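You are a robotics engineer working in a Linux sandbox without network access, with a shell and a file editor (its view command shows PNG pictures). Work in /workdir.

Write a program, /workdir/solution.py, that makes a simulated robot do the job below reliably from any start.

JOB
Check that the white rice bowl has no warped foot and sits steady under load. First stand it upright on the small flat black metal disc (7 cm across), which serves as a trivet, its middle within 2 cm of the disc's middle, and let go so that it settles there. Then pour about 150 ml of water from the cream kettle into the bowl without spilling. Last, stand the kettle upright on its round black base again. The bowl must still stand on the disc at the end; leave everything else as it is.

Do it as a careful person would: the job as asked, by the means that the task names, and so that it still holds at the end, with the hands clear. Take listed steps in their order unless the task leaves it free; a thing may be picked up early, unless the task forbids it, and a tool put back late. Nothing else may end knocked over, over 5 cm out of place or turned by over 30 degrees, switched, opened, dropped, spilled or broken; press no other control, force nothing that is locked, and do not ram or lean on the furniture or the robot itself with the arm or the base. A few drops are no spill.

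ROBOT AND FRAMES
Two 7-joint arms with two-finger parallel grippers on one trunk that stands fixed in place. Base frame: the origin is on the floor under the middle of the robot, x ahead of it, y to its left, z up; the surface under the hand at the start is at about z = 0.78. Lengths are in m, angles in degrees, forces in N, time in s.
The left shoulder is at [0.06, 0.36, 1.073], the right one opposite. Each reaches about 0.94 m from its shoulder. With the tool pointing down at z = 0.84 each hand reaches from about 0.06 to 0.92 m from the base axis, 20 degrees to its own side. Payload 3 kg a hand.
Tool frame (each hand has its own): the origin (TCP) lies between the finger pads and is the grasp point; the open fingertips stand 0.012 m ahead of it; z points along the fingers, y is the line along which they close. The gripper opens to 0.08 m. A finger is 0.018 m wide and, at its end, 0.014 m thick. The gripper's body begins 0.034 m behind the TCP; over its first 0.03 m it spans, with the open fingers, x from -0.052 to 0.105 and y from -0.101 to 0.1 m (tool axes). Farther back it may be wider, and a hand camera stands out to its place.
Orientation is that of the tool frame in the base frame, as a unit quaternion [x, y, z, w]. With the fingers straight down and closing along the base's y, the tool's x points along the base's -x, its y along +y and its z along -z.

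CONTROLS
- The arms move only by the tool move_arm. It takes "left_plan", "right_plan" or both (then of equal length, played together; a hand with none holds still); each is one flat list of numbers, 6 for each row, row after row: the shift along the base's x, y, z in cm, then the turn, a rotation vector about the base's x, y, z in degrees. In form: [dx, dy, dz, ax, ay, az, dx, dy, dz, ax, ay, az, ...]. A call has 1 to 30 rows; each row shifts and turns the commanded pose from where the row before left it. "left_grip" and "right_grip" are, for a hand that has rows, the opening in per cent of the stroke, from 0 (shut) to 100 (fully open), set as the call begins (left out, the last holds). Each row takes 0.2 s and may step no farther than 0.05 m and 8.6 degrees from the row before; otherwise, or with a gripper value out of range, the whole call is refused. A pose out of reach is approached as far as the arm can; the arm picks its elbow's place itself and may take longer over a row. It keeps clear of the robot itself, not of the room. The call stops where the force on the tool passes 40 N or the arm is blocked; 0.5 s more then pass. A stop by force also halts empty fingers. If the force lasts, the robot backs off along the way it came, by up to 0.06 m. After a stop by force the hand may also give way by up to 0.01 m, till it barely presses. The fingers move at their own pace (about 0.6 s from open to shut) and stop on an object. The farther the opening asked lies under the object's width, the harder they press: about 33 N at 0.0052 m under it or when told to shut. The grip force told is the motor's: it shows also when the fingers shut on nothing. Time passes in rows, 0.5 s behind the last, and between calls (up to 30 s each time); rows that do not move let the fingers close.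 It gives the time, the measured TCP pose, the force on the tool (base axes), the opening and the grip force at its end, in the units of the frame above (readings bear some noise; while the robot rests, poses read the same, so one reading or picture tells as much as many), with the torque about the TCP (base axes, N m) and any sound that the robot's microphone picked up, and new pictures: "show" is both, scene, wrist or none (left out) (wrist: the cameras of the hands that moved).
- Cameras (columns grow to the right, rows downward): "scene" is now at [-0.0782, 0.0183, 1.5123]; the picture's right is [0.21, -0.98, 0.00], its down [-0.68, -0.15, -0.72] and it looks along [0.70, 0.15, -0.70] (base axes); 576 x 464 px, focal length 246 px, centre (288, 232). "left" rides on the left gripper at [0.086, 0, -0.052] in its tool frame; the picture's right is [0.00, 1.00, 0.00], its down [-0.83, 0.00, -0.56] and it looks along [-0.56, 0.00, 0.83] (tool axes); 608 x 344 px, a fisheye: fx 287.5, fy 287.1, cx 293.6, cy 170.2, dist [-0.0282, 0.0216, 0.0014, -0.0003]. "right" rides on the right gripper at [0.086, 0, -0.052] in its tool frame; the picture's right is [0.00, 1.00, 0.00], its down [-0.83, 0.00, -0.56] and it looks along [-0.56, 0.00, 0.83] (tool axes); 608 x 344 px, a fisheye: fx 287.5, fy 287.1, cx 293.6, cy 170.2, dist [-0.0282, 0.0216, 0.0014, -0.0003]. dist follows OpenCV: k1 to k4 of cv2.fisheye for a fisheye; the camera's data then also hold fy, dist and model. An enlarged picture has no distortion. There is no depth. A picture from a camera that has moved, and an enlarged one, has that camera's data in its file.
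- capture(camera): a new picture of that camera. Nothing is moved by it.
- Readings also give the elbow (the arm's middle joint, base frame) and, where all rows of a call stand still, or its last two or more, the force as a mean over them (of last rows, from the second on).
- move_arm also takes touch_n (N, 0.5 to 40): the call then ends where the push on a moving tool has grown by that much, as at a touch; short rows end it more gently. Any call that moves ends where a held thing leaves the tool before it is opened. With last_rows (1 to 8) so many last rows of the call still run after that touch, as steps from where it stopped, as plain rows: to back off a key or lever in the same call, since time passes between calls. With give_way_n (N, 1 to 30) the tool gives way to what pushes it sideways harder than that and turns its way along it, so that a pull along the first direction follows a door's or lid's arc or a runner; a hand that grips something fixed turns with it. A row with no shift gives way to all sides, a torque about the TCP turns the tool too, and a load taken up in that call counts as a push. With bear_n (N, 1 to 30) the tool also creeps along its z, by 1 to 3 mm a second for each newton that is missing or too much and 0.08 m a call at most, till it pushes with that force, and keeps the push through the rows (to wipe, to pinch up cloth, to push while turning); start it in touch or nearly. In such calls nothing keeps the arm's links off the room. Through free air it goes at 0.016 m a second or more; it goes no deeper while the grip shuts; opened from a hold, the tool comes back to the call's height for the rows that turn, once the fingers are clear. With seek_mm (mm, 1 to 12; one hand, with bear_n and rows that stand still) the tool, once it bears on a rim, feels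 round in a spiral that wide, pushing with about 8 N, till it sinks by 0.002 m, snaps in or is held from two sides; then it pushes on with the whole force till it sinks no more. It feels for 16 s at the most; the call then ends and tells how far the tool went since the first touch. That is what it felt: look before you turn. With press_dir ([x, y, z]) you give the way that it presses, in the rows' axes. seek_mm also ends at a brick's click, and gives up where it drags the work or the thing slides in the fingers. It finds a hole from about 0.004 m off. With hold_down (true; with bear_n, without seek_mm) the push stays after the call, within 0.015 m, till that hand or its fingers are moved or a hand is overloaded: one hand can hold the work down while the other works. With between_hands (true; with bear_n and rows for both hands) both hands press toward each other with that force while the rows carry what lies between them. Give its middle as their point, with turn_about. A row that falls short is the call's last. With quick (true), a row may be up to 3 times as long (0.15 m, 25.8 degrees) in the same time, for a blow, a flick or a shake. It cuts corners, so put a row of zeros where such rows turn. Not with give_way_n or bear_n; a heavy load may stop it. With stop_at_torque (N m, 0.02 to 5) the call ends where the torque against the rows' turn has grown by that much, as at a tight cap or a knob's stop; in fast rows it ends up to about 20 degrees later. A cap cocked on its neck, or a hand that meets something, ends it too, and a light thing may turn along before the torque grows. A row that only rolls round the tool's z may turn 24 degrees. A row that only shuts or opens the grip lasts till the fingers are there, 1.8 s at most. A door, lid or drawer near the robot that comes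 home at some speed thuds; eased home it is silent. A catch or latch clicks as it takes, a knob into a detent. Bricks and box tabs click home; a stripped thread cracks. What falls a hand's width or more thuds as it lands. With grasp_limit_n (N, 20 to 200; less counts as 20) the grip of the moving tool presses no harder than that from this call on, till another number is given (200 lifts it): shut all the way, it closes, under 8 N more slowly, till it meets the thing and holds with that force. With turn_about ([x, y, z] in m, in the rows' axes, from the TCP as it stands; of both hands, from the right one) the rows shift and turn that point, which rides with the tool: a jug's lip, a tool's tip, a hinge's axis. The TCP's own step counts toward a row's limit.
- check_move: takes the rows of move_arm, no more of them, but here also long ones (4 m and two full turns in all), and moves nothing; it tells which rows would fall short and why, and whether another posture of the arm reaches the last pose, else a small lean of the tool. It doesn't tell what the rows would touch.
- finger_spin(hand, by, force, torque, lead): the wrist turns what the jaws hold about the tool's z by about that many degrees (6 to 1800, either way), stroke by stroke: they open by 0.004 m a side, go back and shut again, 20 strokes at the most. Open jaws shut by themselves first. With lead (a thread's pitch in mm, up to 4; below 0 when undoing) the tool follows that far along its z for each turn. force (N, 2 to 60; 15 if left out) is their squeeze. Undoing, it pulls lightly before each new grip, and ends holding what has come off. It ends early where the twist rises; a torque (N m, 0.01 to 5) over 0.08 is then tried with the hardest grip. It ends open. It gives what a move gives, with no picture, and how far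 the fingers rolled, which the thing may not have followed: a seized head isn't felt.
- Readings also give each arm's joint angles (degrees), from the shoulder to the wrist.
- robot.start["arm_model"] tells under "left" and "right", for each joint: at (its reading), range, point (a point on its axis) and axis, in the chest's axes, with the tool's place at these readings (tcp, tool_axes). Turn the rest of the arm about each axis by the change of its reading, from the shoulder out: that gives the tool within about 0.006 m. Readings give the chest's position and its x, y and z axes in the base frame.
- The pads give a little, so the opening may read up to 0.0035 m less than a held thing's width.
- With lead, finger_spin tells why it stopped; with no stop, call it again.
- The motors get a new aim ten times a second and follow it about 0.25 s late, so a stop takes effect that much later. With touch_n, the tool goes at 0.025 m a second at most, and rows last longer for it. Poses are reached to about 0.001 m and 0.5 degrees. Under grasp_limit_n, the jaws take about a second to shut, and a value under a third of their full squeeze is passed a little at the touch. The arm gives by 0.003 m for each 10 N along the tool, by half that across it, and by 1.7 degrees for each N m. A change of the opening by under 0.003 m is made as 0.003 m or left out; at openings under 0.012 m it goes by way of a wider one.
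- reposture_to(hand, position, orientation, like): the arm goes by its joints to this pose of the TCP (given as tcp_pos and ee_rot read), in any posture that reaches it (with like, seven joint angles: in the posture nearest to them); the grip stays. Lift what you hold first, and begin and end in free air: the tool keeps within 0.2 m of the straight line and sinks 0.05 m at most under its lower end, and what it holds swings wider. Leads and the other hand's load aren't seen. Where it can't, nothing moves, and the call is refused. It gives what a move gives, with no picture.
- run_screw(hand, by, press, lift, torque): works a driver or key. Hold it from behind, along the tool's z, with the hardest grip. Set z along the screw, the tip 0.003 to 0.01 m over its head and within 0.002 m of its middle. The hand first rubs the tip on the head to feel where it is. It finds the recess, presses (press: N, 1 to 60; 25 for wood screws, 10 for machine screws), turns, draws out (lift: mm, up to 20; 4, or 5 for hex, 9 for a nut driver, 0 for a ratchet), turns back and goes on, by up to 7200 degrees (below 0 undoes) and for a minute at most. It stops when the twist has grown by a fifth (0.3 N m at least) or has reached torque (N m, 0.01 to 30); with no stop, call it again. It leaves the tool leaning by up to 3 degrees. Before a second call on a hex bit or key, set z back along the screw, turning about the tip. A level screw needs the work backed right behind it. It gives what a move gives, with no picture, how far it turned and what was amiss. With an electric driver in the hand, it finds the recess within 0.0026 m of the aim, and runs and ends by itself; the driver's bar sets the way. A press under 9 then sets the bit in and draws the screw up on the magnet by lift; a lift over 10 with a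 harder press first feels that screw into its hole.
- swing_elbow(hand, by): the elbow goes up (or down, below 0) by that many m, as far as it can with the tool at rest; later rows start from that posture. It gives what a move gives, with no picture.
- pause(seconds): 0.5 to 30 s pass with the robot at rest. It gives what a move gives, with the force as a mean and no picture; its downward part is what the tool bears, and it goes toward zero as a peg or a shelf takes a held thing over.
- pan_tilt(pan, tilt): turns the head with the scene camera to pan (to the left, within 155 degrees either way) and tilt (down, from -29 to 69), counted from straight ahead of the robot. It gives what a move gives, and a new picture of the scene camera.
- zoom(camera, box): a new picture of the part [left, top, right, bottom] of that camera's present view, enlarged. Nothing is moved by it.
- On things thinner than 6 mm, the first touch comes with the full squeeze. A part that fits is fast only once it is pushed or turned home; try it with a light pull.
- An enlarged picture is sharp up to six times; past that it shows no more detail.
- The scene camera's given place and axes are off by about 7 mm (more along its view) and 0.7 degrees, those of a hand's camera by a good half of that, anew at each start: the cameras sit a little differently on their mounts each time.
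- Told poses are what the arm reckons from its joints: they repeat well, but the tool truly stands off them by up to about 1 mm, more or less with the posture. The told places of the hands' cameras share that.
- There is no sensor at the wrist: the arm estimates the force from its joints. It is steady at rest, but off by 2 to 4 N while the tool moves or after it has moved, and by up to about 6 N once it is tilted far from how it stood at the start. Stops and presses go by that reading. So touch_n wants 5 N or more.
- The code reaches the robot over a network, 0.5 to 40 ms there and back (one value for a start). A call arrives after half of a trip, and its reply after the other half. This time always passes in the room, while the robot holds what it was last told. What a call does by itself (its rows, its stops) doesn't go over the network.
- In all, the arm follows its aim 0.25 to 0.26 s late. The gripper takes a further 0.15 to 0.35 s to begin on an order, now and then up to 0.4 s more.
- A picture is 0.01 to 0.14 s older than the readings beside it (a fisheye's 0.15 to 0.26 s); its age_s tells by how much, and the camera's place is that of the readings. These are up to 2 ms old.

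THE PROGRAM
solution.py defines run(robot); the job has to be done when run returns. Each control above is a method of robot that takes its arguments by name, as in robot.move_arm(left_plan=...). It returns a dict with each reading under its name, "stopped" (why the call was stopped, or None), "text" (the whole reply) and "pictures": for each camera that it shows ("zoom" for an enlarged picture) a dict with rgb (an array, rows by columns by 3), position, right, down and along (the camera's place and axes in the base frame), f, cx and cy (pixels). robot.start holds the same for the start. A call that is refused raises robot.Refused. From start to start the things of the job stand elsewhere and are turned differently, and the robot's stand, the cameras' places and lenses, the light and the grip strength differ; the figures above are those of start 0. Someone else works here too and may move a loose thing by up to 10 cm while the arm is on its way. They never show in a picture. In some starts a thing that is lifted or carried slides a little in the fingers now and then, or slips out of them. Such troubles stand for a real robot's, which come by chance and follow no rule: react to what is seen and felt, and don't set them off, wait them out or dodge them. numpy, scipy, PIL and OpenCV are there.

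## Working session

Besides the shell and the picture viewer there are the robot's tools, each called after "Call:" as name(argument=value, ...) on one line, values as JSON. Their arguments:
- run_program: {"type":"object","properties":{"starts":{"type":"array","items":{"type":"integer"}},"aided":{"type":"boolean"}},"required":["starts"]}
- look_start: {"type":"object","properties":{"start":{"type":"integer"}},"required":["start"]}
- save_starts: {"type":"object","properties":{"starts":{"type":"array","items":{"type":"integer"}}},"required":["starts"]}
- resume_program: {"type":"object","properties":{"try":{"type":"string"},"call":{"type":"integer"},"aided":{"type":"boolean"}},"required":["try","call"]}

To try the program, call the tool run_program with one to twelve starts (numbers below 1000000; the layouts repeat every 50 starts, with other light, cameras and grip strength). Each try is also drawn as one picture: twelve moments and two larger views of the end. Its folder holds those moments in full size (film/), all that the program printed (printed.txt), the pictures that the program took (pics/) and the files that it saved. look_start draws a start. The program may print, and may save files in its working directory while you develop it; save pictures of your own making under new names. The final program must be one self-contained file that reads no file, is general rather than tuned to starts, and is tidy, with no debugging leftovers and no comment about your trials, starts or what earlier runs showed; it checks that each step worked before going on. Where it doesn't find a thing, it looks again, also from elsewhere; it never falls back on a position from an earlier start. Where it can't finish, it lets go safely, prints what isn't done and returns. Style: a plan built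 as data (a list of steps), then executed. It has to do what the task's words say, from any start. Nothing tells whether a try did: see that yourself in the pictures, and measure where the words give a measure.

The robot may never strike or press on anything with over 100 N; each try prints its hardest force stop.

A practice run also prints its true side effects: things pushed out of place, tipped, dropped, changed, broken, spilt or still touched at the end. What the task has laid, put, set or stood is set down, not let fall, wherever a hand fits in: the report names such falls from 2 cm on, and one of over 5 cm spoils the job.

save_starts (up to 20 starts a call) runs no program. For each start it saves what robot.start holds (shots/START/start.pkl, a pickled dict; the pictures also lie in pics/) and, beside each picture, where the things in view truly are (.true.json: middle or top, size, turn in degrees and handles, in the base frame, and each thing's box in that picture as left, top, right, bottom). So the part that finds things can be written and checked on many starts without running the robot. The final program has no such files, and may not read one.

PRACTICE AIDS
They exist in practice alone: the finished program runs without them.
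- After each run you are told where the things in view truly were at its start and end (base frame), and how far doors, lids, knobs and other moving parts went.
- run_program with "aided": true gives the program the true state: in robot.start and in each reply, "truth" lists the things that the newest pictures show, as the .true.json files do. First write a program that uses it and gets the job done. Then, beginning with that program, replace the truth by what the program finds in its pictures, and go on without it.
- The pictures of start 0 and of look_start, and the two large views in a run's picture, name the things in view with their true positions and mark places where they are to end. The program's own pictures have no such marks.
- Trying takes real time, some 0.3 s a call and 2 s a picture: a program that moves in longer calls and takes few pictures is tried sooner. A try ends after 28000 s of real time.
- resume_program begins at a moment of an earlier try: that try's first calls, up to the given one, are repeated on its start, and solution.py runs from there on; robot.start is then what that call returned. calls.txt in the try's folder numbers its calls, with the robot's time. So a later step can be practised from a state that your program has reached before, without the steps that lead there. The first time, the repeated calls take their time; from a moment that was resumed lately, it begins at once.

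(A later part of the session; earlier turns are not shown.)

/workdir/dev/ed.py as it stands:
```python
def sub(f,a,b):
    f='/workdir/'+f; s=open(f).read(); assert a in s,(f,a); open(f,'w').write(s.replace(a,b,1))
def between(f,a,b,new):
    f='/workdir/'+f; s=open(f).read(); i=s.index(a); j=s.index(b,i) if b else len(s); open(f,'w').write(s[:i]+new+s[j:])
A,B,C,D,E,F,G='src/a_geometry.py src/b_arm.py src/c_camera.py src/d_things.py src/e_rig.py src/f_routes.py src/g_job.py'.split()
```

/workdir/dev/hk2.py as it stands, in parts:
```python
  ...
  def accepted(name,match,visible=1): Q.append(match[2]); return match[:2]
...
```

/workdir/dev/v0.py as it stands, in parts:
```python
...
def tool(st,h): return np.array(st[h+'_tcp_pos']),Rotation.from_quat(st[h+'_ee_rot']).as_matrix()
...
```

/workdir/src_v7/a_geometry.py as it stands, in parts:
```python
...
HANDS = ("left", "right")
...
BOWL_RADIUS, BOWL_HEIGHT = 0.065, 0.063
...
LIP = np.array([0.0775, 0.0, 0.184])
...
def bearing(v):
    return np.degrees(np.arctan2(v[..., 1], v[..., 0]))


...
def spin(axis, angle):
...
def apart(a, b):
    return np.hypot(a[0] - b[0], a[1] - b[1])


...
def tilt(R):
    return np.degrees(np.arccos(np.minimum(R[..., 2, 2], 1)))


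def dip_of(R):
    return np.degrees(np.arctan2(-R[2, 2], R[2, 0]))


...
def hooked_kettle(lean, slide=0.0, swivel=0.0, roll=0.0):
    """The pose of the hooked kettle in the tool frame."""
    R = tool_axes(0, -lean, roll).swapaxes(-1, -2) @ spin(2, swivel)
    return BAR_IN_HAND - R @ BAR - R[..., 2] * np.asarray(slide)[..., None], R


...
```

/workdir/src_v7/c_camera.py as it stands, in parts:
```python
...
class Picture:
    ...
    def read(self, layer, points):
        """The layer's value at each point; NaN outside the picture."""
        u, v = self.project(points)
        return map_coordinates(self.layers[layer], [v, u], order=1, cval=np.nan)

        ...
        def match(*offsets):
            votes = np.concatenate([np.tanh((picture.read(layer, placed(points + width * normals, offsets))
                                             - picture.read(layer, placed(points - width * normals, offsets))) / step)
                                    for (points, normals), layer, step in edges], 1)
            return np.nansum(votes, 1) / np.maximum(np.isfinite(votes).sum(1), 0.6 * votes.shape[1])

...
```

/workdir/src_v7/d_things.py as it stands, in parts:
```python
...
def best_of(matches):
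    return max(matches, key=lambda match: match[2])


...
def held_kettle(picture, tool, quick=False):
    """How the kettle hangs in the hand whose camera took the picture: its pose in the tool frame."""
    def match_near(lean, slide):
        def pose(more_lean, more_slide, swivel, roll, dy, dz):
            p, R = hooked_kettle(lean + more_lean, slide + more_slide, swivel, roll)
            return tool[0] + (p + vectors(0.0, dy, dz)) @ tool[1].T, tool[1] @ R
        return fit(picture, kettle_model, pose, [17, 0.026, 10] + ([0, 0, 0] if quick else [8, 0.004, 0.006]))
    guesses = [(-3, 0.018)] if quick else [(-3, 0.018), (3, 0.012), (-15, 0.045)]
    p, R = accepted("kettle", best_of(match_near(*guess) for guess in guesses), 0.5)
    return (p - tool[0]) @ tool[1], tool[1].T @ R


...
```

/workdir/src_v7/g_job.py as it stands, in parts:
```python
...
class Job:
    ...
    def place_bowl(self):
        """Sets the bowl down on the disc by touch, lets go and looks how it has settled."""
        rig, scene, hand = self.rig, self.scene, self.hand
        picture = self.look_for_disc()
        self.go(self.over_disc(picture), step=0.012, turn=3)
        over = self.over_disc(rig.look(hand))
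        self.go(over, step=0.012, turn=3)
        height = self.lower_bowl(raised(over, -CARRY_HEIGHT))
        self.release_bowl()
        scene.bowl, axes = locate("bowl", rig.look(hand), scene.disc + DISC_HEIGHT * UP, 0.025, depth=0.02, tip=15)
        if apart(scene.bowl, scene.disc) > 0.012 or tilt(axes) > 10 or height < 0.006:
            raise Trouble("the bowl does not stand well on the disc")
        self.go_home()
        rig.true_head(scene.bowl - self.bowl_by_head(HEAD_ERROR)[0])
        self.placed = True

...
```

```bash
cd /workdir && cat src/e_rig.py src/f_routes.py && cat dev/shim.py && ls dev && cat dev/cb.py
```

```text
# ---------------------------------------------------------------- the robot

HEAD_ERROR, HEAD_DEPTH = 0.04, 0.08                 # how far the head may be off, across and along its view
HOME_POSTURE = [0, -46, -18, 126, -13, 99, -15]     # the joints of either arm in its home pose


def rows_through(poses, step, turn):
    rows = []
    for (p0, R0), (p, R) in zip(poses, poses[1:]):
        rotation = Rotation.from_matrix(R @ R0.T).as_rotvec(degrees=True)
        count = int(max(np.linalg.norm(p - p0) / step, np.linalg.norm(rotation) / turn)) + 1
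        rows += [np.concatenate([100 * (p - p0), rotation]) / count] * count
    return rows


class Rig:
    """The robot and its latest readings."""

    def __init__(self, robot):
        self.robot, self.readings = robot, robot.start
        self.arms = {hand: Arm(robot.start, hand) for hand in HANDS}
        self.mounts = {hand: mount_error(Picture(robot.start["pictures"][hand]), self.pose(hand)) for hand in HANDS}
        self.head, self.head_error = None, np.zeros(3)

    def pose(self, hand):
        turn = Rotation.from_quat(self.readings[hand + "_ee_rot"])
        return np.array(self.readings[hand + "_tcp_pos"]), turn.as_matrix()

    def posture(self, hand):
        return np.radians(self.readings[hand + "_joint angles"])

    def opening(self, hand):
        return self.readings[hand + "_opening"]

    def play(self, hand, rows, grip=None, **options):
        """Plays rows. Tells whether a touch ended them; any other stop is trouble."""
        if grip is not None:
            options[hand + "_grip"] = grip
        for first in range(0, len(rows), 30):
            plan = {hand + "_plan": np.ravel(rows[first:first + 30]).tolist()}
            self.readings = self.robot.move_arm(**plan, **options)
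            stopped = self.readings["stopped"]
            if stopped and "as was asked" in stopped:
                return True
            if stopped:
                raise Trouble(f"the {hand} arm stopped: {stopped}")
            if "out of reach" in self.readings["text"]:
                break
        return False

    def move(self, hand, *poses, step=0.03, turn=6, **options):
        """Goes straight from pose to pose, by at most step and turn a row. Tells whether a touch ended it."""
        touched = self.play(hand, rows_through((self.pose(hand), *poses), step, turn), **options)
        if not touched and np.linalg.norm(self.pose(hand)[0] - poses[-1][0]) > 0.02:
            raise OutOfReach(f"the {hand} hand fell short of its aim")
        return touched

    def straighten(self, hand):
        """An arm's joints drift over an errand. Gives an arm at home its usual posture again."""
        if np.abs(np.degrees(self.posture(hand)) - HOME_POSTURE).max() > 20:
            p, R = home_pose(hand)
            with suppress(self.robot.Refused):
                self.readings = self.robot.reposture_to(hand=hand, position=p.tolist(), like=HOME_POSTURE,
                                                        orientation=Rotation.from_matrix(R).as_quat().tolist())

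    def reaches(self, hand, poses):
        rows = rows_through((self.pose(hand), *poses), np.inf, np.inf)
        with suppress(self.robot.Refused):
            return "fall short" not in self.robot.check_move(**{hand + "_plan": np.ravel(rows).tolist()})["text"]
        return False

    def grip(self, hand, percent, **options):
        self.play(hand, np.zeros((9, 6)), grip=percent, **options)
        return self.opening(hand)

    def rest(self, seconds):
        self.readings = self.robot.pause(seconds=seconds)

    def picture(self, hand):
        return Picture(self.readings["pictures"][hand], self.pose(hand)[1] @ self.mounts[hand])

    def look(self, hand):
        self.play(hand, np.zeros((2, 6)), show="wrist")
        return self.picture(hand)

    def turn_head(self, pan, down):
        self.readings = self.robot.pan_tilt(pan=pan, tilt=down)
        self.head = Picture(self.readings["pictures"]["scene"], self.head_error)

    def zoom(self, centre, radius):
        """An enlarged head picture of a ball in space."""
        reply = self.robot.zoom(camera="scene", box=self.head.box(centre, radius))
        return Picture(reply["pictures"]["zoom"], self.head_error)

    def spot(self, name, place, reach, yaws=(0,), **freedom):
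        """The pose of a thing near the place and at its height, by the head. The head's own place is
        least sure along its view, so the distance comes from that height and not from the thing's size."""
        height, size = LOOKS[name][2:]
        picture = self.zoom(place + height * UP, size + reach)
        matches = [best_match(name, picture, place, reach, HEAD_DEPTH, yaw=yaw, **freedom) for yaw in yaws]
        p, R = accepted(name, best_of(matches))
        ray = p + height * R[:, 2] - picture.eye
        return p + ray * (place[2] - p[2]) / ray[2], R

    def true_head(self, error):
        """Corrects the head camera's place by how far a hand found a thing from where the head saw it."""
        self.head_error = self.head_error + error
        self.head = Picture(self.head.data, self.head_error)
# ---------------------------------------------------------------- routes
# A route names the legs of an errand. It depends on a way: a hand and some free parameters,
# which are chosen by simulating the arm along the route.

Leg = namedtuple("Leg", "poses shape obstacles")
CARRY_HEIGHT = 0.04                             # of the bowl's foot: it clears the disc even after a slide
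HOOK_BACK, DRAW = 0.075, 0.02


def kettle_obstacles(foot):
    return [post(foot, 0.135, SEAT + 0.175), post(foot, 0.06, SEAT + 0.2)]


def sight(place, eye, first):
    """The head's line of sight to a place, as an obstacle that begins some way from it."""
    view = unit(eye - place)
    return cluster(rods((place + first * view, place + 0.7 * view, 0.025, 14)))


def bowl_route(scene, way):
    """Pinches the bowl's wall and carries the bowl low over the counter to the disc."""
    pinch = pinch_pose(scene.bowl, way.yaw, way.roll)
    lifted = pinch_pose(at_height(scene.bowl, TABLE + CARRY_HEIGHT), way.yaw, way.roll)
    over, R = pinch_pose(at_height(scene.disc, TABLE + CARRY_HEIGHT), way.last_yaw, way.roll)
    beside = over - 0.06 * R[..., 0]            # from here the camera sees the disc past the bowl
    midway = ((lifted[0] + beside) / 2 + np.cross(UP, beside - lifted[0]) * np.asarray(way.detour)[..., None],
              tool_axes((way.yaw + way.last_yaw) / 2, PINCH_DIP, way.roll))
    loaded, around = bowl_in_hand(way.roll), [COUNTER, scene.clutter, *kettle_obstacles(scene.kettle)]
    return {"approach": Leg([raised(pinch, 0.2)], OPEN_HAND, around),
            "pinch": Leg([pinch], PALM, around),
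            "lift": Leg([lifted], PALM, around),
            "carry": Leg([midway, (beside, R)], loaded, around),
            "set down": Leg([(over, R)], loaded, around),
            "leave": Leg([raised((over, R), 0.2), home_pose(way.hand)], OPEN_HAND, around)}


BOWL_BOUNDS = {"yaw": (-75, 75), "last_yaw": (-100, 100), "detour": (-0.4, 0.4)}


def stroke_route(scene, way):
    """Takes the kettle by the way's hold and turns it on its base, lifting a little to ease its foot."""
    over = (at_height(scene.kettle, SEAT + KNOB_HEIGHT + 0.15) - 0.14 * heading(way.yaw), tool_axes(way.yaw, 82, 180))
    arc = [raised(way.hold(scene.kettle, scene.spout + by, way.yaw + by - way.by / 2, way.dip), 0.003 * (by != 0))
           for by in np.linspace(0, way.by, 2 + int(abs(way.by) / 13))]
    around = [COUNTER, scene.clutter]
    return {"approach": Leg([over, backed(arc[0], 0.05)], OPEN_HAND, around),
            "turn": Leg(arc, PALM, around + kettle_obstacles(scene.kettle)[1:]),
            "leave": Leg([backed(arc[-1], 0.05), over], OPEN_HAND, around),
            "home": Leg([home_pose(way.hand)], OPEN_HAND, [])}


STROKE_BOUNDS = {"yaw": (-80, 80), "dip": (58, 88)}
HOLDS = [(arch_pose, 75), (knob_pose, 38)]      # each with its longest stroke


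def kettle_route(scene, way):
    """Hooks the handle, carries the kettle to the bowl and tips it, with the pool in the head's sight.
    A kettle at the limit of the arm's reach is taken to be drawn nearer first."""
    hook = backed(hook_pose(scene.kettle, way.spout), np.asarray(way.nearer)[..., None])
    ready, wedged = backed(hook, HOOK_BACK), (hook[0], tool_axes(way.spout, -WEDGED))
    via = vectors(way.x, way.y, way.z), tool_axes(way.yaw, way.dip)
    waiting = vectors(way.wait_x, way.wait_y, way.wait_z), tool_axes(way.wait_yaw, 20)
    around = [COUNTER, scene.clutter, post(scene.bowl, BOWL_RADIUS, scene.bowl[2] + BOWL_HEIGHT)]
    watched = [COUNTER, scene.clutter, sight(scene.bowl + 0.04 * UP, scene.eye, 0.2)]

    def tipped(*dips):
        return [pour_pose(scene.bowl, way.wait_yaw + way.last_turn, dip, usual_hang(dip)) for dip in dips]
    return {"approach": Leg([via, raised(ready, 0.15)], OPEN_HAND, around + kettle_obstacles(scene.kettle)),
            "hook": Leg([ready, hook, wedged], PALM, around),
            "lift": Leg([raised(wedged, 0.04), backed(raised(hook, 0.1), 0.04)], PALM, around),
            "carry": Leg([waiting], kettle_in_hand(0), around),
            "see the base": Leg([waiting], kettle_in_hand(0), [sight(scene.kettle, scene.eye, 0.05)]),
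            "aim": Leg(tipped(35), kettle_in_hand(0), around),
            "tip": Leg(tipped(55), kettle_in_hand(0), watched),
            "pour": Leg(tipped(70, 82), kettle_in_hand(75), watched),
            "pour on": Leg(tipped(94, 101), kettle_in_hand(94), watched)}


KETTLE_BOUNDS = {"x": (0.3, 0.65), "y": (-0.4, 0.4), "z": (1.1, 1.35), "yaw": (-100, 100), "dip": (20, 70),
                 "wait_x": (0.36, 0.72), "wait_y": (-0.4, 0.45), "wait_z": (1.05, 1.3), "wait_yaw": (-100, 100),
                 "last_turn": (-100, 100), "nearer": (0, DRAW)}


def best_way(rig, scene, route, choices, bounds, effort=(40, 3), price=lambda way: 0, guess=None):
    """The best way along a route that an arm can follow. Each choice fixes the hand and some parameters;
    the others are sought within the bounds, and again while no way has room to spare."""
    found, first = [], guess and [getattr(guess, name) for name in bounds]
    for least_margin in (0.01, 0.005, 0, -0.01):
        for choice in choices:
            hand, other = choice["hand"], OTHER[choice["hand"]]
            room = KEEP_OUT + [post(scene.urn, 0.16, TABLE + 0.44), *rig.arms[other].obstacles(rig.posture(other))]

            def way_of(free):
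                return SimpleNamespace(**choice, **dict(zip(bounds, free)))

            def rate(*free):
                trial = Trial(rig.arms[hand], rig.posture(hand), len(free[0]))
                for leg in route(scene, way_of(free)).values():
                    trial.through(leg.poses, leg.shape, room + leg.obstacles)
                return -trial.cost - price(way_of(free)), trial.margin

            best = search(lambda *free: rate(*free)[0], list(bounds.values()), *effort, first)[0]
            if rig.reaches(hand, [pose for leg in route(scene, way_of(best)).values() for pose in leg.poses]):
                found.append((*np.ravel(rate(*best[:, None])), way_of(best)))
        if found:
            _, margin, way = max(found, key=lambda entry: entry[0])
            if margin > least_margin:
                return way
    raise Trouble("no arm has a free way")
# ---- development shim: logs pictures, fits and truth
import pickle, sys, time
class Spy:
    def __init__(s, robot): s.r=robot; s.n=0; s.start=robot.start; s.Refused=robot.Refused; s.T={}; s.last=robot.start; s.log=[]; s.job=None; s.free={'rice bowl':1,'kettle':1}; s.note(robot.start)
    def note(s, rep):
        if 'left_tcp_pos' in rep: s.last=rep
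        if s.job and s.job.load: s.free[{'bowl':'rice bowl','kettle':'kettle'}[s.job.load]]=0
        for t in rep.get('truth') or []:
            if 'centre' not in t or t['name']=='mug': continue
            n=t['name']; old=s.T.get(n)
            if old and n in ('rice bowl','burner cap','kettle base','sponge') and s.free.get(n,1) and np.linalg.norm(np.subtract(t['centre'],old['centre']))>0.006:
                print('MOVED',n,old['centre'],t['centre'],'call',s.n,'t',s.last['t'],np.round([np.linalg.norm(np.subtract(s.last[h+'_tcp_pos'],t['centre'])) for h in HANDS],2))
            if n=='rice bowl' and s.job and s.job.load!='bowl': s.free[n]=1
            s.T[n]=t
    def __getattr__(s, name):
        def call(**k):
            rep=getattr(s.r,name)(**k); s.n+=1
            s.note(rep)
            if rep.get('sound'): print('SOUND',s.n,rep['sound'])
            if rep.get('stopped') and 'as was asked' not in rep['stopped']: print('STOP',s.n,rep['stopped'])
            if name=='move_arm' and 'out of reach' in rep['text']: print('SHORT',s.n,[l[:200] for l in rep['text'].split('\n') if 'out of reach' in l],[rep[h+'_joint angles'] for h in HANDS if h+'_plan' in k])
            if k.get('touch_n')==12: print('seat',rep['stopped'] and 'touch',[rep[h+'_ft_force'][2] for h in HANDS if h+'_plan' in k],end='; ')
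            return rep
        return call
def record(tag,pic,**k):
    if not hasattr(pic,'rec'): pic.rec=dict(pic.data); pic.rec['rgb']=np.asarray(pic.data['rgb'])
    f=sys._getframe(2); names=[]
    while f: names.append(f.f_code.co_name); f=f.f_back
    line='/'.join(n for n in names[::-1] if hasattr(Job,n))
    SPY.log.append(dict(tag=tag,line=line,pic=pic.rec,eye=pic.eye,axes=pic.axes,T=dict(SPY.T),call=SPY.n,rd={k:v for k,v in SPY.last.items() if k not in('pictures','truth','text','arm_model')},**k))
_fit=fit
def fit(picture,model,pose,spans,*a):
    r=_fit(picture,model,pose,spans,*a)
    if model is not pads_model: record(model.__name__[:-6],picture,result=r,guess=pose(*np.zeros(len(spans))),spans=list(spans))
    return r
_water=water_in
def water_in(picture,bowl):
    v=None
    try: v=_water(picture,bowl); return v
    finally: record('water',picture,result=v,guess=bowl)
_best=best_way
def best_way(rig,scene,route,*a,**k):
    r=_best(rig,scene,route,*a,**k); NOTES.append((SPY.n,route.__name__,r.hand,np.round([v for n,v in vars(r).items() if n not in('hand','hold')],2).tolist())); return r
NOTES=[]
_init=Job.__init__
def _new(self,robot): _init(self,robot); SPY.job=self
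Job.__init__=_new
def _timed(name,step):
    def f(job):
        NOTES.append((SPY.n,step.__name__,SPY.last['t']))
        if step.__name__==globals().get('STOP_AT'): raise SystemExit
        return step(job)
    return f
PLAN=[(n,_timed(n,s),w) for n,s,w in PLAN]
_run=run
def run(robot):
    global SPY
    SPY=Spy(robot)
    try: _run(SPY)
    except SystemExit: pass
    finally:
        pickle.dump(dict(log=SPY.log,notes=NOTES,T=SPY.T,start={k:v for k,v in robot.start.items()}),open('log.pkl','wb')); print('end t',SPY.last['t'],'calls',SPY.n)
__pycache__
an.py
bf.py
cam.py
cb.py
e1.py
e2.py
e3.py
e4.py
e5.py
e6.py
e7.py
e8.py
e9.py
ed.py
h1.py
hb.py
hb2.py
hb3.py
hk.py
hk2.py
hk3.py
k1.py
k2.py
kf.py
kin.py
kp.py
ks.py
kt.py
layouts.py
lib.py
logs.py
mkx.py
mont.py
plan1.py
plan10.py
plan2.py
plan3.py
plan4.py
plan5.py
plan6.py
plan7.py
plan8.py
plan9.py
proto.py
rep.py
s2.py
s3.py
shape.py
shim.py
summ.py
sv.py
tw.py
unused.py
v0.py
v1.py
v2.py
w0.py
w1.py
w2.py
x1.py
x10.py
x11.py
x12.py
x13.py
x14.py
x15.py
x16.py
x17.py
x18.py
x19.py
x2.py
x3.py
x4.py
x5.py
x6.py
x7.py
x8.py
x9.py
exec(open('/workdir/dev/an.py').read())
for pat in sys.argv[1:]:
  for e in fits(pat):
    if e['tag'] in('bowl','disc') and e['hand'] and 'true' in e:
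        h=min(HANDS,key=lambda h:np.linalg.norm(np.subtract(e['rd'][h+'_tcp_pos'],e['pic']['position'])))
        print(show(e),'foot %.0f'%(1000*(e['true'][2]-0.0315-TABLE)) if e['tag']=='bowl' else '','tcp %.0f'%(1000*(e['rd'][h+'_tcp_pos'][2]-TABLE)),'t',e['rd']['t'])
```

```bash
cd /workdir && cat src/a_geometry.py && cat dev/hk2.py dev/hk3.py && cat dev/x19.py && ls runs | tail -8 && ls runs/068* | head -20
```

```text
"""Stand the rice bowl on the trivet, pour 150 ml of water into it, put the kettle back.

Lengths are in m and angles in degrees, in the base frame unless a tool frame is named.
A pose is a pair (position, rotation matrix); most helpers also take stacks of them.
"""
from collections import namedtuple
from contextlib import suppress
from types import SimpleNamespace

import cv2
import numpy as np
from scipy.ndimage import distance_transform_edt, map_coordinates
from scipy.spatial.transform import Rotation

TABLE = 0.78
UP = np.array([0.0, 0.0, 1.0])
HANDS = ("left", "right")
OTHER = {"left": "right", "right": "left"}
SIDE = {"left": 1, "right": -1}

BOWL_RADIUS, BOWL_HEIGHT = 0.065, 0.063
PINCH_RADIUS, PINCH_HEIGHT, PINCH_DIP = 0.0585, 0.049, 73
DISC_HEIGHT = 0.0165
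SEAT = TABLE + 0.016                            # height of the kettle's foot on its base
KNOB_OUT, KNOB_HEIGHT = 0.013, 0.224            # from the middle of the kettle's foot
HOOK_OUT, HOOK_HEIGHT = 0.102, 0.105
ARCH_OUT, ARCH_HEIGHT = 0.09, 0.173             # the top of the handle
LIP = np.array([0.0775, 0.0, 0.184])
BAR, BAR_IN_HAND = np.array([-0.125, 0.0, 0.113]), np.array([0.009, 0.0, -0.019])
WEDGED = 9.5                                    # how far the upright kettle leans forward in the hand
RANDOM = np.random.default_rng(0)


class Trouble(Exception):
    """A step cannot be finished."""


class OutOfReach(Trouble):
    """The hand ended short of its aim."""


# ---------------------------------------------------------------- geometry

def heading(angle):
    a = np.radians(angle)
    return np.stack([np.cos(a), np.sin(a), np.zeros_like(a)], -1)


def bearing(v):
    return np.degrees(np.arctan2(v[..., 1], v[..., 0]))


def wrap(angle):
    return (angle + 180) % 360 - 180


def spin(axis, angle):
    a = np.radians(angle)
    i, j = (axis + 1) % 3, (axis + 2) % 3
    R = np.zeros(np.shape(a) + (3, 3))
    R[..., axis, axis] = 1
    R[..., i, i] = R[..., j, j] = np.cos(a)
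    R[..., j, i], R[..., i, j] = np.sin(a), -np.sin(a)
    return R


def tool_axes(yaw, dip, roll=0):
    """Fingers toward yaw and dip below level; at roll 0 the camera is on top."""
    level = np.array([[0.0, 0.0, 1.0], [0.0, -1.0, 0.0], [1.0, 0.0, 0.0]])
    return spin(2, yaw) @ spin(1, dip) @ level @ spin(2, roll)


def at_height(place, z):
    return np.array([place[0], place[1], z])


def raised(pose, by):
    return pose[0] + by * UP, pose[1]


def backed(pose, by):
    return pose[0] - by * pose[1][..., 2], pose[1]


def apart(a, b):
    return np.hypot(a[0] - b[0], a[1] - b[1])


def unlike(a, b):
    """The distance between two poses, with a radian counted as 0.1 m."""
    return np.linalg.norm(a[0] - b[0]) + 0.1 * Rotation.from_matrix(a[1] @ b[1].T).magnitude()


def tilt(R):
    return np.degrees(np.arccos(np.minimum(R[..., 2, 2], 1)))


def dip_of(R):
    return np.degrees(np.arctan2(-R[2, 2], R[2, 0]))


def unit(v):
    return v / np.linalg.norm(v, axis=-1, keepdims=True)


def swing(a, b):
    """The least rotation that takes the direction a to the direction b, if they are near."""
    return Rotation.from_rotvec(np.cross(unit(a), unit(b))).as_matrix()


def vectors(*parts):
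    return np.stack(np.broadcast_arrays(*parts), -1)


def ring(radius, z, count):
    return radius * heading(np.arange(count) * 360 / count) + z * UP


def home_pose(hand):
    """High up at the arm's own side, out of the head's view of the counter."""
    return np.array([0.32, 0.52 * SIDE[hand], 1.28]), tool_axes(0, 90, 180)


def pinch_pose(foot, yaw, roll):
    """Fingers astride the wall of a bowl, on the side opposite yaw."""
    return foot + PINCH_HEIGHT * UP - PINCH_RADIUS * heading(yaw), tool_axes(yaw, PINCH_DIP, roll)


def knob_pose(foot, spout, yaw, dip):
    """Fingers round the lid's knob of a kettle whose spout points that way."""
    return foot + KNOB_HEIGHT * UP + KNOB_OUT * heading(spout), tool_axes(yaw, dip, 180)


def arch_pose(foot, spout, yaw, dip):
    """Fingers squarely astride the top of the handle, with the camera on its outer side."""
    along = tool_axes(yaw, dip)[..., 2]
    across = unit(np.cross(heading(spout), along))
    return foot + ARCH_HEIGHT * UP - ARCH_OUT * heading(spout), np.stack([np.cross(across, along), across, along], -1)


def hook_pose(foot, spout):
    """Level fingers that shut round the handle, with its bar caught behind the pads."""
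    return foot + HOOK_HEIGHT * UP - HOOK_OUT * heading(spout), tool_axes(spout, 0)


def hooked_kettle(lean, slide=0.0, swivel=0.0, roll=0.0):
    """The pose of the hooked kettle in the tool frame."""
    R = tool_axes(0, -lean, roll).swapaxes(-1, -2) @ spin(2, swivel)
    return BAR_IN_HAND - R @ BAR - R[..., 2] * np.asarray(slide)[..., None], R


def slide_of(hang):
    """How far the hooked kettle has slid down along its handle."""
    return (BAR_IN_HAND - hang[0] - hang[1] @ BAR) @ hang[1][:, 2]


def usual_hang(dip):
    """The hooked kettle swings back in the hand in two stages as the hand tips forward."""
    return hooked_kettle(np.interp(dip, [57, 71, 81, 94], [WEDGED, -4, -4, -17]))


def pour_pose(bowl, yaw, dip, hang):
    """The lip a little short of the bowl's middle, as low as the kettle's foot allows."""
    R = tool_axes(yaw, dip)
    z = TABLE + np.interp(tilt(R @ hang[1]), [45, 55, 70, 78], [0.2, 0.16, 0.132, 0.12])
    return vectors(bowl[0], bowl[1], z) - 0.026 * heading(yaw) - R @ (hang[0] + hang[1] @ LIP), R
exec(open('/workdir/dev/v0.py').read())
import json
CAM=np.array([[0,1,0],[-.83,0,-.56],[-.56,0,.83]]); CAM=unit(CAM)
def load(f,m=None):
    d=json.load(open(f[:-4]+'.json')); d['rgb']=cv2.imread(f)[:,:,::-1]
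    A=np.array([d['right'],d['down'],d['along']]); R=A.T@CAM; p=np.array(d['position'])-R@(0.086,0,-0.052)
    return Picture(d,0 if m is None else R@m),(p,R)
if __name__=='__main__':
  run,hand,a,b=sys.argv[1:5]; D=f'/workdir/runs/{run}/pics/'
  m=mount_error(*load(D+f'000_{hand}.png'))
  Q=[]
  def accepted(name,match,visible=1): Q.append(match[2]); return match[:2]
  for f in sorted(glob.glob(D+f'*_{hand}.png')):
    n=int(f.split('/')[-1][:3])
    if int(a)<=n<=int(b):
        P,t=load(f,m); h=held_kettle(P,t,True); K=t[1]@h[1]
        print(n,'dip %.1f tilt %.1f lean %.1f slide %.0f q %.2f'%(dip_of(t[1]),tilt(K),tilt(K)-dip_of(t[1]),1000*slide_of(h),Q[-1]))
exec(open('/workdir/dev/an.py').read())
for pat in sys.argv[1:]:
  for d in sorted(glob.glob(f'/workdir/runs/{pat}*')):
    if not os.path.exists(d+'/log.pkl'): continue
    try: G=log(os.path.basename(d))
    except Exception: continue
    out=[]
    for e in G['log']:
        if e['tag']=='kettle' and 'tip' in e['line'] and e['T'] and 'kettle' in e['T'] and 'rd' in e:
            h=min(HANDS,key=lambda h:np.linalg.norm(np.subtract(e['rd'][h+'_tcp_pos'],e['pic']['position'])))
            dip=dip_of(tool(e['rd'],h)[1])
            if dip>80: out.append('%.0f:%.0f/%.0f q%.0f'%(dip,tilt(e['result'][1])-dip,e['T']['kettle']['tilt']-dip,100*e['result'][2])); g=e['rd'][h+'_gripper_force']
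    if out and float(out[-1].split(':')[0])>85: print(os.path.basename(d),'g%.0f'%g,'  '.join(out))
ATTEMPTS=1
LIFT=0.003
def test(self):
    global LIFT
    scene=self.scene
    for hold,by,lifts,b in ((knob_pose,-38,(0,0.006,-0.002),(50,88)),(arch_pose,-55,(0.0,),(65,88)),(arch_pose,-55,(0.003,),(65,88))):
        way=best_way(self.rig,scene,twist_route,[{"hand":h,"by":by,"hold":hold,"count":1} for h in HANDS],{"yaw":(-70,70),"dip":b})
        self.hand=way.hand
        self.go(stroke_route(scene, way, scene.spout)["approach"].poses[0], grip=60)
        self.look_at_kettle(0.04, 15)
        for LIFT in lifts:
            s0,k0=self.scene.spout,self.scene.kettle.copy()
            self.stroke(way)
            b=SPY.T.get('kettle base'); k=SPY.T['kettle']
            print(hold.__name__,LIFT,way.hand,'yaw %.0f dip %.0f by %.0f'%(way.yaw,way.dip,way.by),'got %.0f'%wrap(self.scene.spout-s0),'true',k['yaw']+180,'shift',((self.scene.kettle-k0)[:2]*1000).round(1),'base',b and (b['centre'],b['yaw']),GR[-2:])
        self.go_home()
GR=[]
_g=Rig.grip
def grip(self,hand,percent,**o):
    if percent: GR.append((self.opening(hand),self.readings[hand+'_ft_force'],self.readings[hand+'_wrist_torque'][2]))
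    r=_g(self,hand,percent,**o)
    if percent==0: GR.append((r,self.readings[hand+'_ft_force'],self.readings[hand+'_wrist_torque'][2]))
    return r
Rig.grip=grip
PLAN=PLAN[:3]+[('test',test,always)]
068_start510
068_start513
068_start516
068_start518
068_start525
068_start533
068_start535
068_start547
runs/068_start502:
calls.txt
film
film.png
pics
printed.txt
solution.py

runs/068_start503:
calls.txt
film
film.png
pics
printed.txt
solution.py

runs/068_start504:
calls.txt
film
film.png
```

```bash
cd /workdir && export OMP_NUM_THREADS=1 && cat runs/068_start518/printed.txt && grep -n "" runs/068_start518/calls.txt | cut -c1-140 | sed -n '1,5p' && wc -l runs/068_start518/calls.txt && ls runs/068_start518/pics | grep png | tr '\n' ' ' && timeout 300 python dev/hk3.py 05 06 2>&1 | cut -c1-260
```

```text
Could not pour 150 ml into the bowl: the kettle is not where it should be.
Done: the bowl stands on the disc with about 141 ml, the kettle on its base.
1:1 4.4 s move_arm
2:2 7.9 s move_arm
3:3 9.0 s pan_tilt
4:4 9.1 s zoom
5:5 9.3 s zoom
242 runs/068_start518/calls.txt
000_left.png 000_right.png 000_scene.png 004_scene.png 005_zoom.png 006_zoom.png 007_zoom.png 016_right.png 018_right.png 023_right.png 027_right.png 031_right.png 033_right.png 041_right.png 044_zoom.png 045_scene.png 046_zoom.png 047_zoom.png 058_right.png 060_right.png 068_right.png 079_right.png 081_right.png 089_right.png 102_right.png 104_right.png 112_right.png 114_scene.png 115_zoom.png 116_zoom.png 118_zoom.png 119_zoom.png 123_right.png 126_right.png 132_right.png 136_right.png 137_right.png 138_right.png 139_zoom.png 140_right.png 141_zoom.png 142_right.png 144_zoom.png 145_right.png 146_zoom.png 147_right.png 148_zoom.png 149_right.png 150_zoom.png 151_right.png 152_zoom.png 153_right.png 154_zoom.png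 155_right.png 156_zoom.png 157_right.png 158_zoom.png 159_right.png 160_zoom.png 161_right.png 163_zoom.png 164_right.png 165_zoom.png 166_right.png 167_zoom.png 168_right.png 169_zoom.png 170_right.png 174_right.png 176_right.png 184_scene.png 185_zoom.png 186_zoom.png 189_scene.png 190_zoom.png 191_zoom.png 193_zoom.png 194_zoom.png 197_right.png 201_right.png 206_right.png 210_right.png 211_right.png 212_right.png 213_zoom.png 214_right.png 215_zoom.png 216_right.png 217_zoom.png 218_right.png 220_zoom.png 221_right.png 222_zoom.png 223_right.png 224_zoom.png 225_right.png 226_zoom.png 227_right.png 228_zoom.png 229_right.png 230_zoom.png 231_right.png 232_zoom.png 233_right.png 234_zoom.png 235_right.png 236_zoom.png 237_right.png 238_zoom.png 239_right.png 240_zoom.png 241_right.png 242_zoom.png 243_right.png 244_zoom.png 245_right.png 247_zoom.png 248_right.png 249_zoom.png 251_zoom.png 253_zoom.png 255_zoom.png 258_right.png 259_zoom.png 262_zoom.png 265_right.png 267_right.png 272_right.png 276_scene.png 277_zoom.png 278_zoom.png 
```

```bash
cd /workdir && export OMP_NUM_THREADS=1 && timeout 400 python dev/hk2.py 068_start518 right 136 258; cat dev/mont.py | head -30
```

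```text
136 dip 19.8 tilt 28.9 lean 9.1 slide -5 q 0.47
137 dip 34.5 tilt 44.3 lean 9.8 slide -6 q 0.48
138 dip 46.0 tilt 55.1 lean 9.1 slide -4 q 0.51
140 dip 48.8 tilt 58.5 lean 9.7 slide -6 q 0.50
142 dip 51.7 tilt 60.8 lean 9.1 slide -4 q 0.50
145 dip 54.8 tilt 64.1 lean 9.3 slide -5 q 0.50
147 dip 57.5 tilt 66.8 lean 9.3 slide -5 q 0.50
149 dip 60.5 tilt 65.8 lean 5.3 slide -2 q 0.55
151 dip 63.5 tilt 66.7 lean 3.2 slide -2 q 0.54
153 dip 66.5 tilt 66.4 lean -0.1 slide -1 q 0.51
155 dip 69.4 tilt 66.2 lean -3.2 slide -0 q 0.44
157 dip 72.6 tilt 69.6 lean -3.0 slide -2 q 0.42
159 dip 75.4 tilt 72.1 lean -3.3 slide -2 q 0.42
161 dip 78.5 tilt 75.2 lean -3.3 slide -2 q 0.42
164 dip 81.0 tilt 76.9 lean -4.1 slide -2 q 0.37
166 dip 84.1 tilt 76.8 lean -7.4 slide -1 q 0.30
168 dip 87.0 tilt 78.1 lean -9.0 slide -3 q 0.22
170 dip 90.4 tilt 73.5 lean -16.9 slide -8 q 0.10
174 dip 2.1 tilt 10.8 lean 8.7 slide -1 q 0.51
176 dip -8.5 tilt 1.3 lean 9.8 slide -2 q 0.54
197 dip 0.1 tilt 15.1 lean 15.0 slide -1 q 0.16
201 dip 0.4 tilt 19.5 lean 19.0 slide 17 q 0.20
206 dip -7.2 tilt 2.3 lean 9.4 slide -3 q 0.57
210 dip 19.3 tilt 28.4 lean 9.1 slide -3 q 0.49
211 dip 34.9 tilt 43.7 lean 8.9 slide -2 q 0.51
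212 dip 46.0 tilt 54.9 lean 8.9 slide -2 q 0.50
214 dip 48.8 tilt 57.9 lean 9.1 slide -3 q 0.49
216 dip 51.5 tilt 60.3 lean 8.7 slide -2 q 0.49
218 dip 54.3 tilt 63.1 lean 8.7 slide -2 q 0.49
221 dip 57.3 tilt 66.3 lean 9.0 slide -5 q 0.49
223 dip 60.5 tilt 67.0 lean 6.5 slide -2 q 0.55
225 dip 63.6 tilt 66.3 lean 2.7 slide -1 q 0.53
227 dip 66.4 tilt 66.2 lean -0.3 slide -1 q 0.50
229 dip 69.5 tilt 66.6 lean -2.8 slide -0 q 0.44
231 dip 72.2 tilt 69.2 lean -3.0 slide -0 q 0.42
233 dip 75.3 tilt 72.0 lean -3.2 slide -0 q 0.43
235 dip 78.3 tilt 74.9 lean -3.4 slide -0 q 0.43
237 dip 81.4 tilt 76.2 lean -5.1 slide -2 q 0.34
239 dip 84.1 tilt 76.0 lean -8.1 slide 1 q 0.30
241 dip 87.3 tilt 76.1 lean -11.2 slide 2 q 0.23
243 dip 90.2 tilt 80.1 lean -10.0 slide -2 q 0.18
245 dip 93.4 tilt 81.1 lean -12.3 slide 3 q 0.17
248 dip 95.7 tilt 83.9 lean -11.8 slide 2 q 0.17
258 dip 90.0 tilt 80.0 lean -10.0 slide -1 q 0.18
import sys, cv2, numpy as np
def mont(paths, out, cols=3, scale=1.0, labels=None):
    ims=[]
    for i,p in enumerate(paths):
        im=cv2.imread(p) if isinstance(p,str) else p
        if scale!=1: im=cv2.resize(im,None,fx=scale,fy=scale,interpolation=cv2.INTER_AREA if scale<1 else cv2.INTER_CUBIC)
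        im=im.copy()
        if labels: cv2.putText(im,str(labels[i]),(5,20),0,0.6,(0,0,255),2)
        ims.append(im)
    h=max(i.shape[0] for i in ims); w=max(i.shape[1] for i in ims)
    rows=(len(ims)+cols-1)//cols
    M=np.zeros((rows*h,cols*w,3),np.uint8)
    for k,im in enumerate(ims):
        r,c=divmod(k,cols); M[r*h:r*h+im.shape[0],c*w:c*w+im.shape[1]]=im
    cv2.imwrite(out,M)
if __name__=='__main__':
    out=sys.argv[1]; cols=int(sys.argv[2]); sc=float(sys.argv[3]); P=sys.argv[4:]
    mont(P,out,cols,sc,[p[-22:] for p in P])
```

```bash
cd /workdir && export OMP_NUM_THREADS=1 && python - <<'EOF'
exec(open('dev/ed.py').read())
sub(D,'''    p, R = accepted("kettle", best_of(match_near(*guess) for guess in guesses), 0.5)
''','''    match = best_of(match_near(*guess) for guess in guesses)
    if dip_of(tool[1]) > 76 and match[2] < 0.25:    # it has swung back till its handle covers the camera
        return hooked_kettle(SWUNG)
    p, R = accepted("kettle", match, 0.5)
''')
sub(A,'''WEDGED = 9.5                                    # how far the upright kettle leans forward in the hand
''','''WEDGED, SWUNG = 9.5, -12                        # how the kettle leans in the hand: upright, and steeply tipped
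''')
sub(G,'''        if apart(scene.bowl, scene.disc) > 0.012 or tilt(axes) > 10 or height < 0.006:
''','''        middle = scene.bowl + BOWL_HEIGHT / 2 * axes[:, 2]
        if apart(middle, scene.disc) > 0.014 or tilt(axes) > 10 or height < 0.006:
''')
EOF
awk 'length>120' src/*.py; cat build.sh; ./build.sh dev/shim.py; cat > dev/lip.py <<'EOF'
exec(open('/workdir/dev/an.py').read())
for pat in sys.argv[1:]:
  for d in sorted(glob.glob(f'/workdir/runs/{pat}*')):
    if not os.path.exists(d+'/log.pkl'): continue
    G=log(os.path.basename(d)); print(os.path.basename(d))
    for e in G['log']:
        if e['tag']=='kettle' and 'pour' in e['line'] and e['T'] and 'kettle' in e['T']:
            h=min(HANDS,key=lambda h:np.linalg.norm(np.subtract(e['rd'][h+'_tcp_pos'],e['pic']['position'])))
            t=tool(e['rd'],h); dip=dip_of(t[1])
            if dip<74: continue
            K=e['T']['kettle']; yaw=bearing(t[1][:,0]); R=spin(2,yaw)@spin(1,K['tilt'])
            print(e['call'],'dip %.0f fit %.0f true %.0f q%.0f'%(dip,tilt(e['result'][1])-dip,K['tilt']-dip,100*e['result'][2]), 'centre-bowl',(1000*(np.subtract(K['centre'],e['T']['rice bowl']['centre'])@spin(2,yaw))).round(0), 'lip~',(1000*((K['centre']+R@(LIP-(-0.0235,0,0.118))-e['T']['rice bowl']['centre'])@spin(2,yaw))).round(0))
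        if e['tag']=='water' and e['result']: print('   ml %.0f'%e['result'])
EOF
sed -n 1,40p dev/an.py
```

```text
#!/bin/bash
# usage: build.sh [extra dev files]
cd /workdir
python - "$@" <<'P'
import glob,sys
parts=[open(f).read().strip('\n') for f in sorted(glob.glob('src/*.py'))+sys.argv[1:]]
open('solution.py','w').write('\n\n\n'.join(parts)+'\n')
P
python -c "import solution" && wc -l solution.py
1418 solution.py
exec(open('/workdir/dev/v0.py').read())
import os
MODELS=lambda t:globals()[t+'_model']
class Lazy(Picture):
    def __init__(s,data,eye,axes): s.data,s.eye,s.axes=data,eye,axes
    def __getattr__(s,n):
        if n!='layers': raise AttributeError(n)
        s.layers=Picture(s.data).layers; return s.layers
def fits(pattern):
    out=[]
    for d in sorted(glob.glob(f'/workdir/runs/{pattern}*')):
        name=os.path.basename(d)
        try: G=log(name)
        except Exception: continue
        cache={}
        for i,e in enumerate(G['log']):
            if 'axes' not in e: continue
            k=id(e['pic'])
            if k not in cache:
                P=Lazy(e['pic'],e['eye'],e['axes']); cache[k]=P
            e['P']=cache[k]; e['run']=name; e['i']=i; e['hand']=e['pic'].get('model')=='fisheye'; T=e['T']; out.append(e)
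            if e['tag']=='water' or not T: continue
            p,R,e['q']=e['result']; n={'bowl':'rice bowl','disc':'burner cap','base':'kettle base','kettle':'kettle'}[e['tag']]
            if n not in T: e['err']=np.full(3,np.nan); e['tilt']=-1; continue
            t=T[n]; c=np.array(t['centre']); e['tilt']=t['tilt']; e['true']=c
            if e['tag']=='bowl': e['err']=p+R@(0.0315*UP)-c
            elif e['tag']=='kettle': e['err']=p+R@BAR-np.array(t['handles'][0]); e['dyaw']=wrap(bearing(R[:,0])-t['yaw']-180); e['true']=np.array(t['handles'][0])-0.125*heading(t['yaw'])-0.113*UP
            else: e['err']=(p-c)*(1,1,0)
    return out
def show(e): return '%s %2d %-24s %-6s %s n%d q%.2f err %-16s tilt %4.1f/%d%s'%(e['run'][:3]+e['run'][9:].rjust(4),e['i'],e['line'][-24:],e['tag'],'H' if e['hand'] else 'z',np.count_nonzero(e['spans']),e['q'],' '.join('%4.0f'%x for x in e['err']*1000),tilt(e['result'][1]),e['tilt'],' yaw %.1f'%e['dyaw'] if 'dyaw' in e else '')
def sheet(E,cols=4,w=460,h=300,crop=False):
    mont([fitsq(overlay(e['P'],MODELS(e['tag']),*e['result'][:2],2,crop),w,h) for e in E],'/tmp/m.png',cols,labels=['%s %d %.2f'%(e['run'][9:],e['i'],e['q']) for e in E])
```

Call:
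run_program(starts=[518,525], aided=true)

```text
start 518: the program ran to its end; ended at 304 s after 188 calls; force stops 0; side effects: none; picture: runs/069_start518/film.png
truly, at the start (base frame, m): rice bowl middle [0.643, 0.044, 0.812], turned 35.0 degrees; burner cap middle [0.402, -0.124, 0.788], turned 101.0 degrees; kettle middle [0.84, -0.295, 0.894], turned -90.0 degrees; urn tap lever middle [0.585, -0.56, 0.953], turned to 0.0 degrees (shut 0.0, open 60.0); sponge middle [0.58, -0.3, 0.795]; urn heat dial middle [0.632, -0.5, 0.831], turned to 180.0 degrees (shut 180.0, open 0.0); kettle lid middle [0.841, -0.267, 0.995], turned to -0.0 degrees (shut 0.0, open 82.0); kettle switch middle [0.743, -0.319, 0.818], turned to -0.0 degrees (shut 0.0, open 14.0); mug middle [0.763, 0.22, 0.828], turned -80.0 degrees
truly, at the end (base frame, m): rice bowl middle [0.41, -0.125, 0.828], turned -1.0 degrees; burner cap middle [0.402, -0.124, 0.788], turned 101.0 degrees; kettle middle [0.824, -0.239, 0.894], turned 126.0 degrees; urn tap lever middle [0.585, -0.56, 0.953], turned to 0.0 degrees (shut 0.0, open 60.0); urn lid middle [0.741, -0.56, 1.187], turned -90.0 degrees; microwave power dial middle [0.64, 0.547, 0.974], turned to 180.0 degrees (shut 0.0, open 180.0)
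truly, parts that move: urn tap lever turns from 0 (shut) to 60 (open) degrees: 0 at the start, 0 to 0 on the way, 0 at the end; urn heat dial turns from 180 (shut) to 0 (open) degrees: 180 at the start, 180 to 180 on the way, 180 at the end; kettle lid turns from 0 (shut) to 82 (open) degrees: -0 at the start, -0 to 2.5 on the way, -0 at the end; kettle switch turns from 0 (shut) to 14 (open) degrees: -0 at the start, -0 to -0 on the way, 0 at the end; microwave power dial turns from 0 (shut) to 180 (open) degrees: 180 at the start, 180 to 180 on the way, 180 at the end; microwave timer dial turns from 0 (shut) to 300 (open) degrees: -0 at the start, -0 to -0 on the way, -0 at the end
seat touch [-3.3]; Done: the bowl stands on the disc with about 153 ml, the kettle on its base.
end t 303.3 calls 188

start 525: the program ran to its end; ended at 332 s after 216 calls; force stops 0; side effects: none; picture: runs/069_start525/film.png
truly, at the start (base frame, m): rice bowl middle [0.655, -0.087, 0.812], turned -166.0 degrees; burner cap middle [0.465, -0.102, 0.788], turned 49.0 degrees; kettle middle [0.79, -0.329, 0.894], turned -90.0 degrees; urn tap lever middle [0.535, -0.56, 0.953], turned to 0.0 degrees (shut 0.0, open 60.0); urn lid middle [0.691, -0.56, 1.187], turned -90.0 degrees; kettle lid middle [0.791, -0.301, 0.995], turned to -0.0 degrees (shut 0.0, open 82.0); urn heat dial middle [0.582, -0.5, 0.831], turned to 180.0 degrees (shut 180.0, open 0.0); mug middle [0.713, 0.186, 0.828], turned -80.0 degrees; sponge middle [0.53, -0.3, 0.795]; kettle switch middle [0.693, -0.353, 0.818], turned to -0.0 degrees (shut 0.0, open 14.0); urn middle [0.665, -0.56, 0.975], turned -90.0 degrees; mug middle [0.846, 0.061, 0.828], turned -103.0 degrees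; mug middle [0.851, -0.065, 0.828], turned -86.0 degrees; mug middle [0.849, 0.185, 0.828], turned -92.0 degrees; tea towel middle [0.371, -0.603, 0.781], its own corners [[0.291, -0.45, 0.782], [0.289, -0.746, 0.781], [0.442, -0.753, 0.781], [0.444, -0.457, 0.782]], 100% lying open; kettle base middle [0.79, -0.298, 0.791], turned -90.0 degrees
truly, at the end (base frame, m): rice bowl middle [0.468, -0.104, 0.828], turned 161.0 degrees; burner cap middle [0.465, -0.102, 0.788], turned 49.0 degrees; kettle middle [0.775, -0.274, 0.894], turned 124.0 degrees; urn lid middle [0.691, -0.56, 1.187], turned -90.0 degrees; urn tap lever middle [0.535, -0.56, 0.953], turned to 0.0 degrees (shut 0.0, open 60.0); microwave power dial middle [0.59, 0.547, 0.974], turned to 180.0 degrees (shut 0.0, open 180.0)
truly, parts that move: urn tap lever turns from 0 (shut) to 60 (open) degrees: 0 at the start, 0 to 0 on the way, 0 at the end; kettle lid turns from 0 (shut) to 82 (open) degrees: -0 at the start, -0 to 2.1 on the way, -0 at the end; urn heat dial turns from 180 (shut) to 0 (open) degrees: 180 at the start, 180 to 180 on the way, 180 at the end; kettle switch turns from 0 (shut) to 14 (open) degrees: -0 at the start, -0 to -0 on the way, 0 at the end; microwave power dial turns from 0 (shut) to 180 (open) degrees: 180 at the start, 180 to 180 on the way, 180 at the end; microwave timer dial turns from 0 (shut) to 300 (open) degrees: -0 at the start, -0 to -0 on the way, -0 at the end
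seat touch [-2.6]; Done: the bowl stands on the disc with about 141 ml, the kettle on its base.
end t 331.7 calls 216
```

```bash
cd /workdir && ./build.sh && export OMP_NUM_THREADS=1 && timeout 300 python dev/lip.py 069_start518; python dev/cb.py 069 | cut -c1-150
```

```text
1354 solution.py
069_start518
128 dip 75 fit -2 true -4 q44 centre-bowl [-139.   -6.  157.] lip~ [-43.  -6.  83.]
130 dip 78 fit -2 true -4 q42 centre-bowl [-134.   -6.  159.] lip~ [-43.  -6.  80.]
132 dip 81 fit -3 true -5 q40 centre-bowl [-128.   -5.  161.] lip~ [-39.  -5.  79.]
134 dip 84 fit -5 true -8 q36 centre-bowl [-124.   -5.  167.] lip~ [-35.  -5.  85.]
136 dip 87 fit -7 true -11 q31 centre-bowl [-122.   -6.  168.] lip~ [-34.  -6.  86.]
138 dip 90 fit -10 true -14 q30 centre-bowl [-121.   -7.  171.] lip~ [-33.  -7.  89.]
140 dip 93 fit -12 true -16 q20 centre-bowl [-123.   -5.  171.] lip~ [-36.  -5.  87.]
142 dip 96 fit -11 true -16 q19 centre-bowl [-117.   -5.  174.] lip~ [-34.  -5.  86.]
   ml 33
144 dip 98 fit -11 true -16 q21 centre-bowl [-113.   -6.  178.] lip~ [-34.  -6.  87.]
   ml 68
   ml 84
   ml 95
   ml 109
   ml 117
   ml 121
   ml 128
   ml 125
   ml 127
   ml 128
   ml 129
166 dip 99 fit -11 true -16 q19 centre-bowl [-111.   -5.  179.] lip~ [-33.  -5.  87.]
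   ml 134
170 dip 93 fit -18 true -16 q21 centre-bowl [-123.   -5.  172.] lip~ [-36.  -5.  88.]
   ml 153
069 518  8 pick_bowl                bowl   H n2 q0.53 err   -1   -1   -1   tilt  0.0/0 foot 1 tcp 154 t 19.2
069 518  9 pick_bowl                bowl   H n5 q0.39 err   -3    0    3   tilt  1.3/0 foot 1 tcp 92 t 21.4
069 518 10 rry_bowl/bowl_in_fingers bowl   H n5 q0.53 err   -2   -1    3   tilt  1.4/1 foot 36 tcp 89 t 28.9
069 518 11 rry_bowl/bowl_in_fingers bowl   H n5 q0.52 err   -2   -0    2   tilt  1.5/1 foot 37 tcp 91 t 32.4
069 518 12 place_bowl/look_for_disc disc   H n2 q0.56 err   -0   -1   -0   tilt  0.0/0  tcp 91 t 36.1
069 518 13 ver_disc/bowl_in_fingers bowl   H n5 q0.56 err   -1   -1    2   tilt  0.7/0 foot 37 tcp 91 t 36.1
069 518 14 ver_disc/bowl_in_fingers bowl   H n5 q0.53 err   -4   -0    3   tilt  1.0/0 foot 38 tcp 92 t 39.2
069 518 15 place_bowl               bowl   H n5 q0.62 err   -3    1    3   tilt  5.6/5 foot 16 tcp 174 t 48.9
069 525  8 pick_bowl                bowl   H n2 q0.48 err   -1    0   -1   tilt  0.0/0 foot 1 tcp 154 t 21.0
069 525  9 pick_bowl                bowl   H n5 q0.42 err   -5    2    3   tilt  0.4/0 foot 1 tcp 92 t 23.2
069 525 10 rry_bowl/bowl_in_fingers bowl   H n5 q0.49 err   -3   -0    1   tilt  2.0/1 foot 36 tcp 89 t 30.6
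069 525 11 rry_bowl/bowl_in_fingers bowl   H n5 q0.50 err   -3    0    1   tilt  1.9/1 foot 39 tcp 92 t 34.1
069 525 12 place_bowl/look_for_disc disc   H n2 q0.56 err   -1   -1   -0   tilt  0.0/0  tcp 91 t 37.6
069 525 13 ver_disc/bowl_in_fingers bowl   H n5 q0.53 err   -2    0    2   tilt  1.8/1 foot 37 tcp 91 t 37.6
069 525 14 ver_disc/bowl_in_fingers bowl   H n5 q0.49 err   -2    1    2   tilt  0.4/1 foot 38 tcp 94 t 40.7
069 525 15 place_bowl               bowl   H n5 q0.63 err   -2    0    3   tilt  4.3/5 foot 16 tcp 177 t 50.5
```

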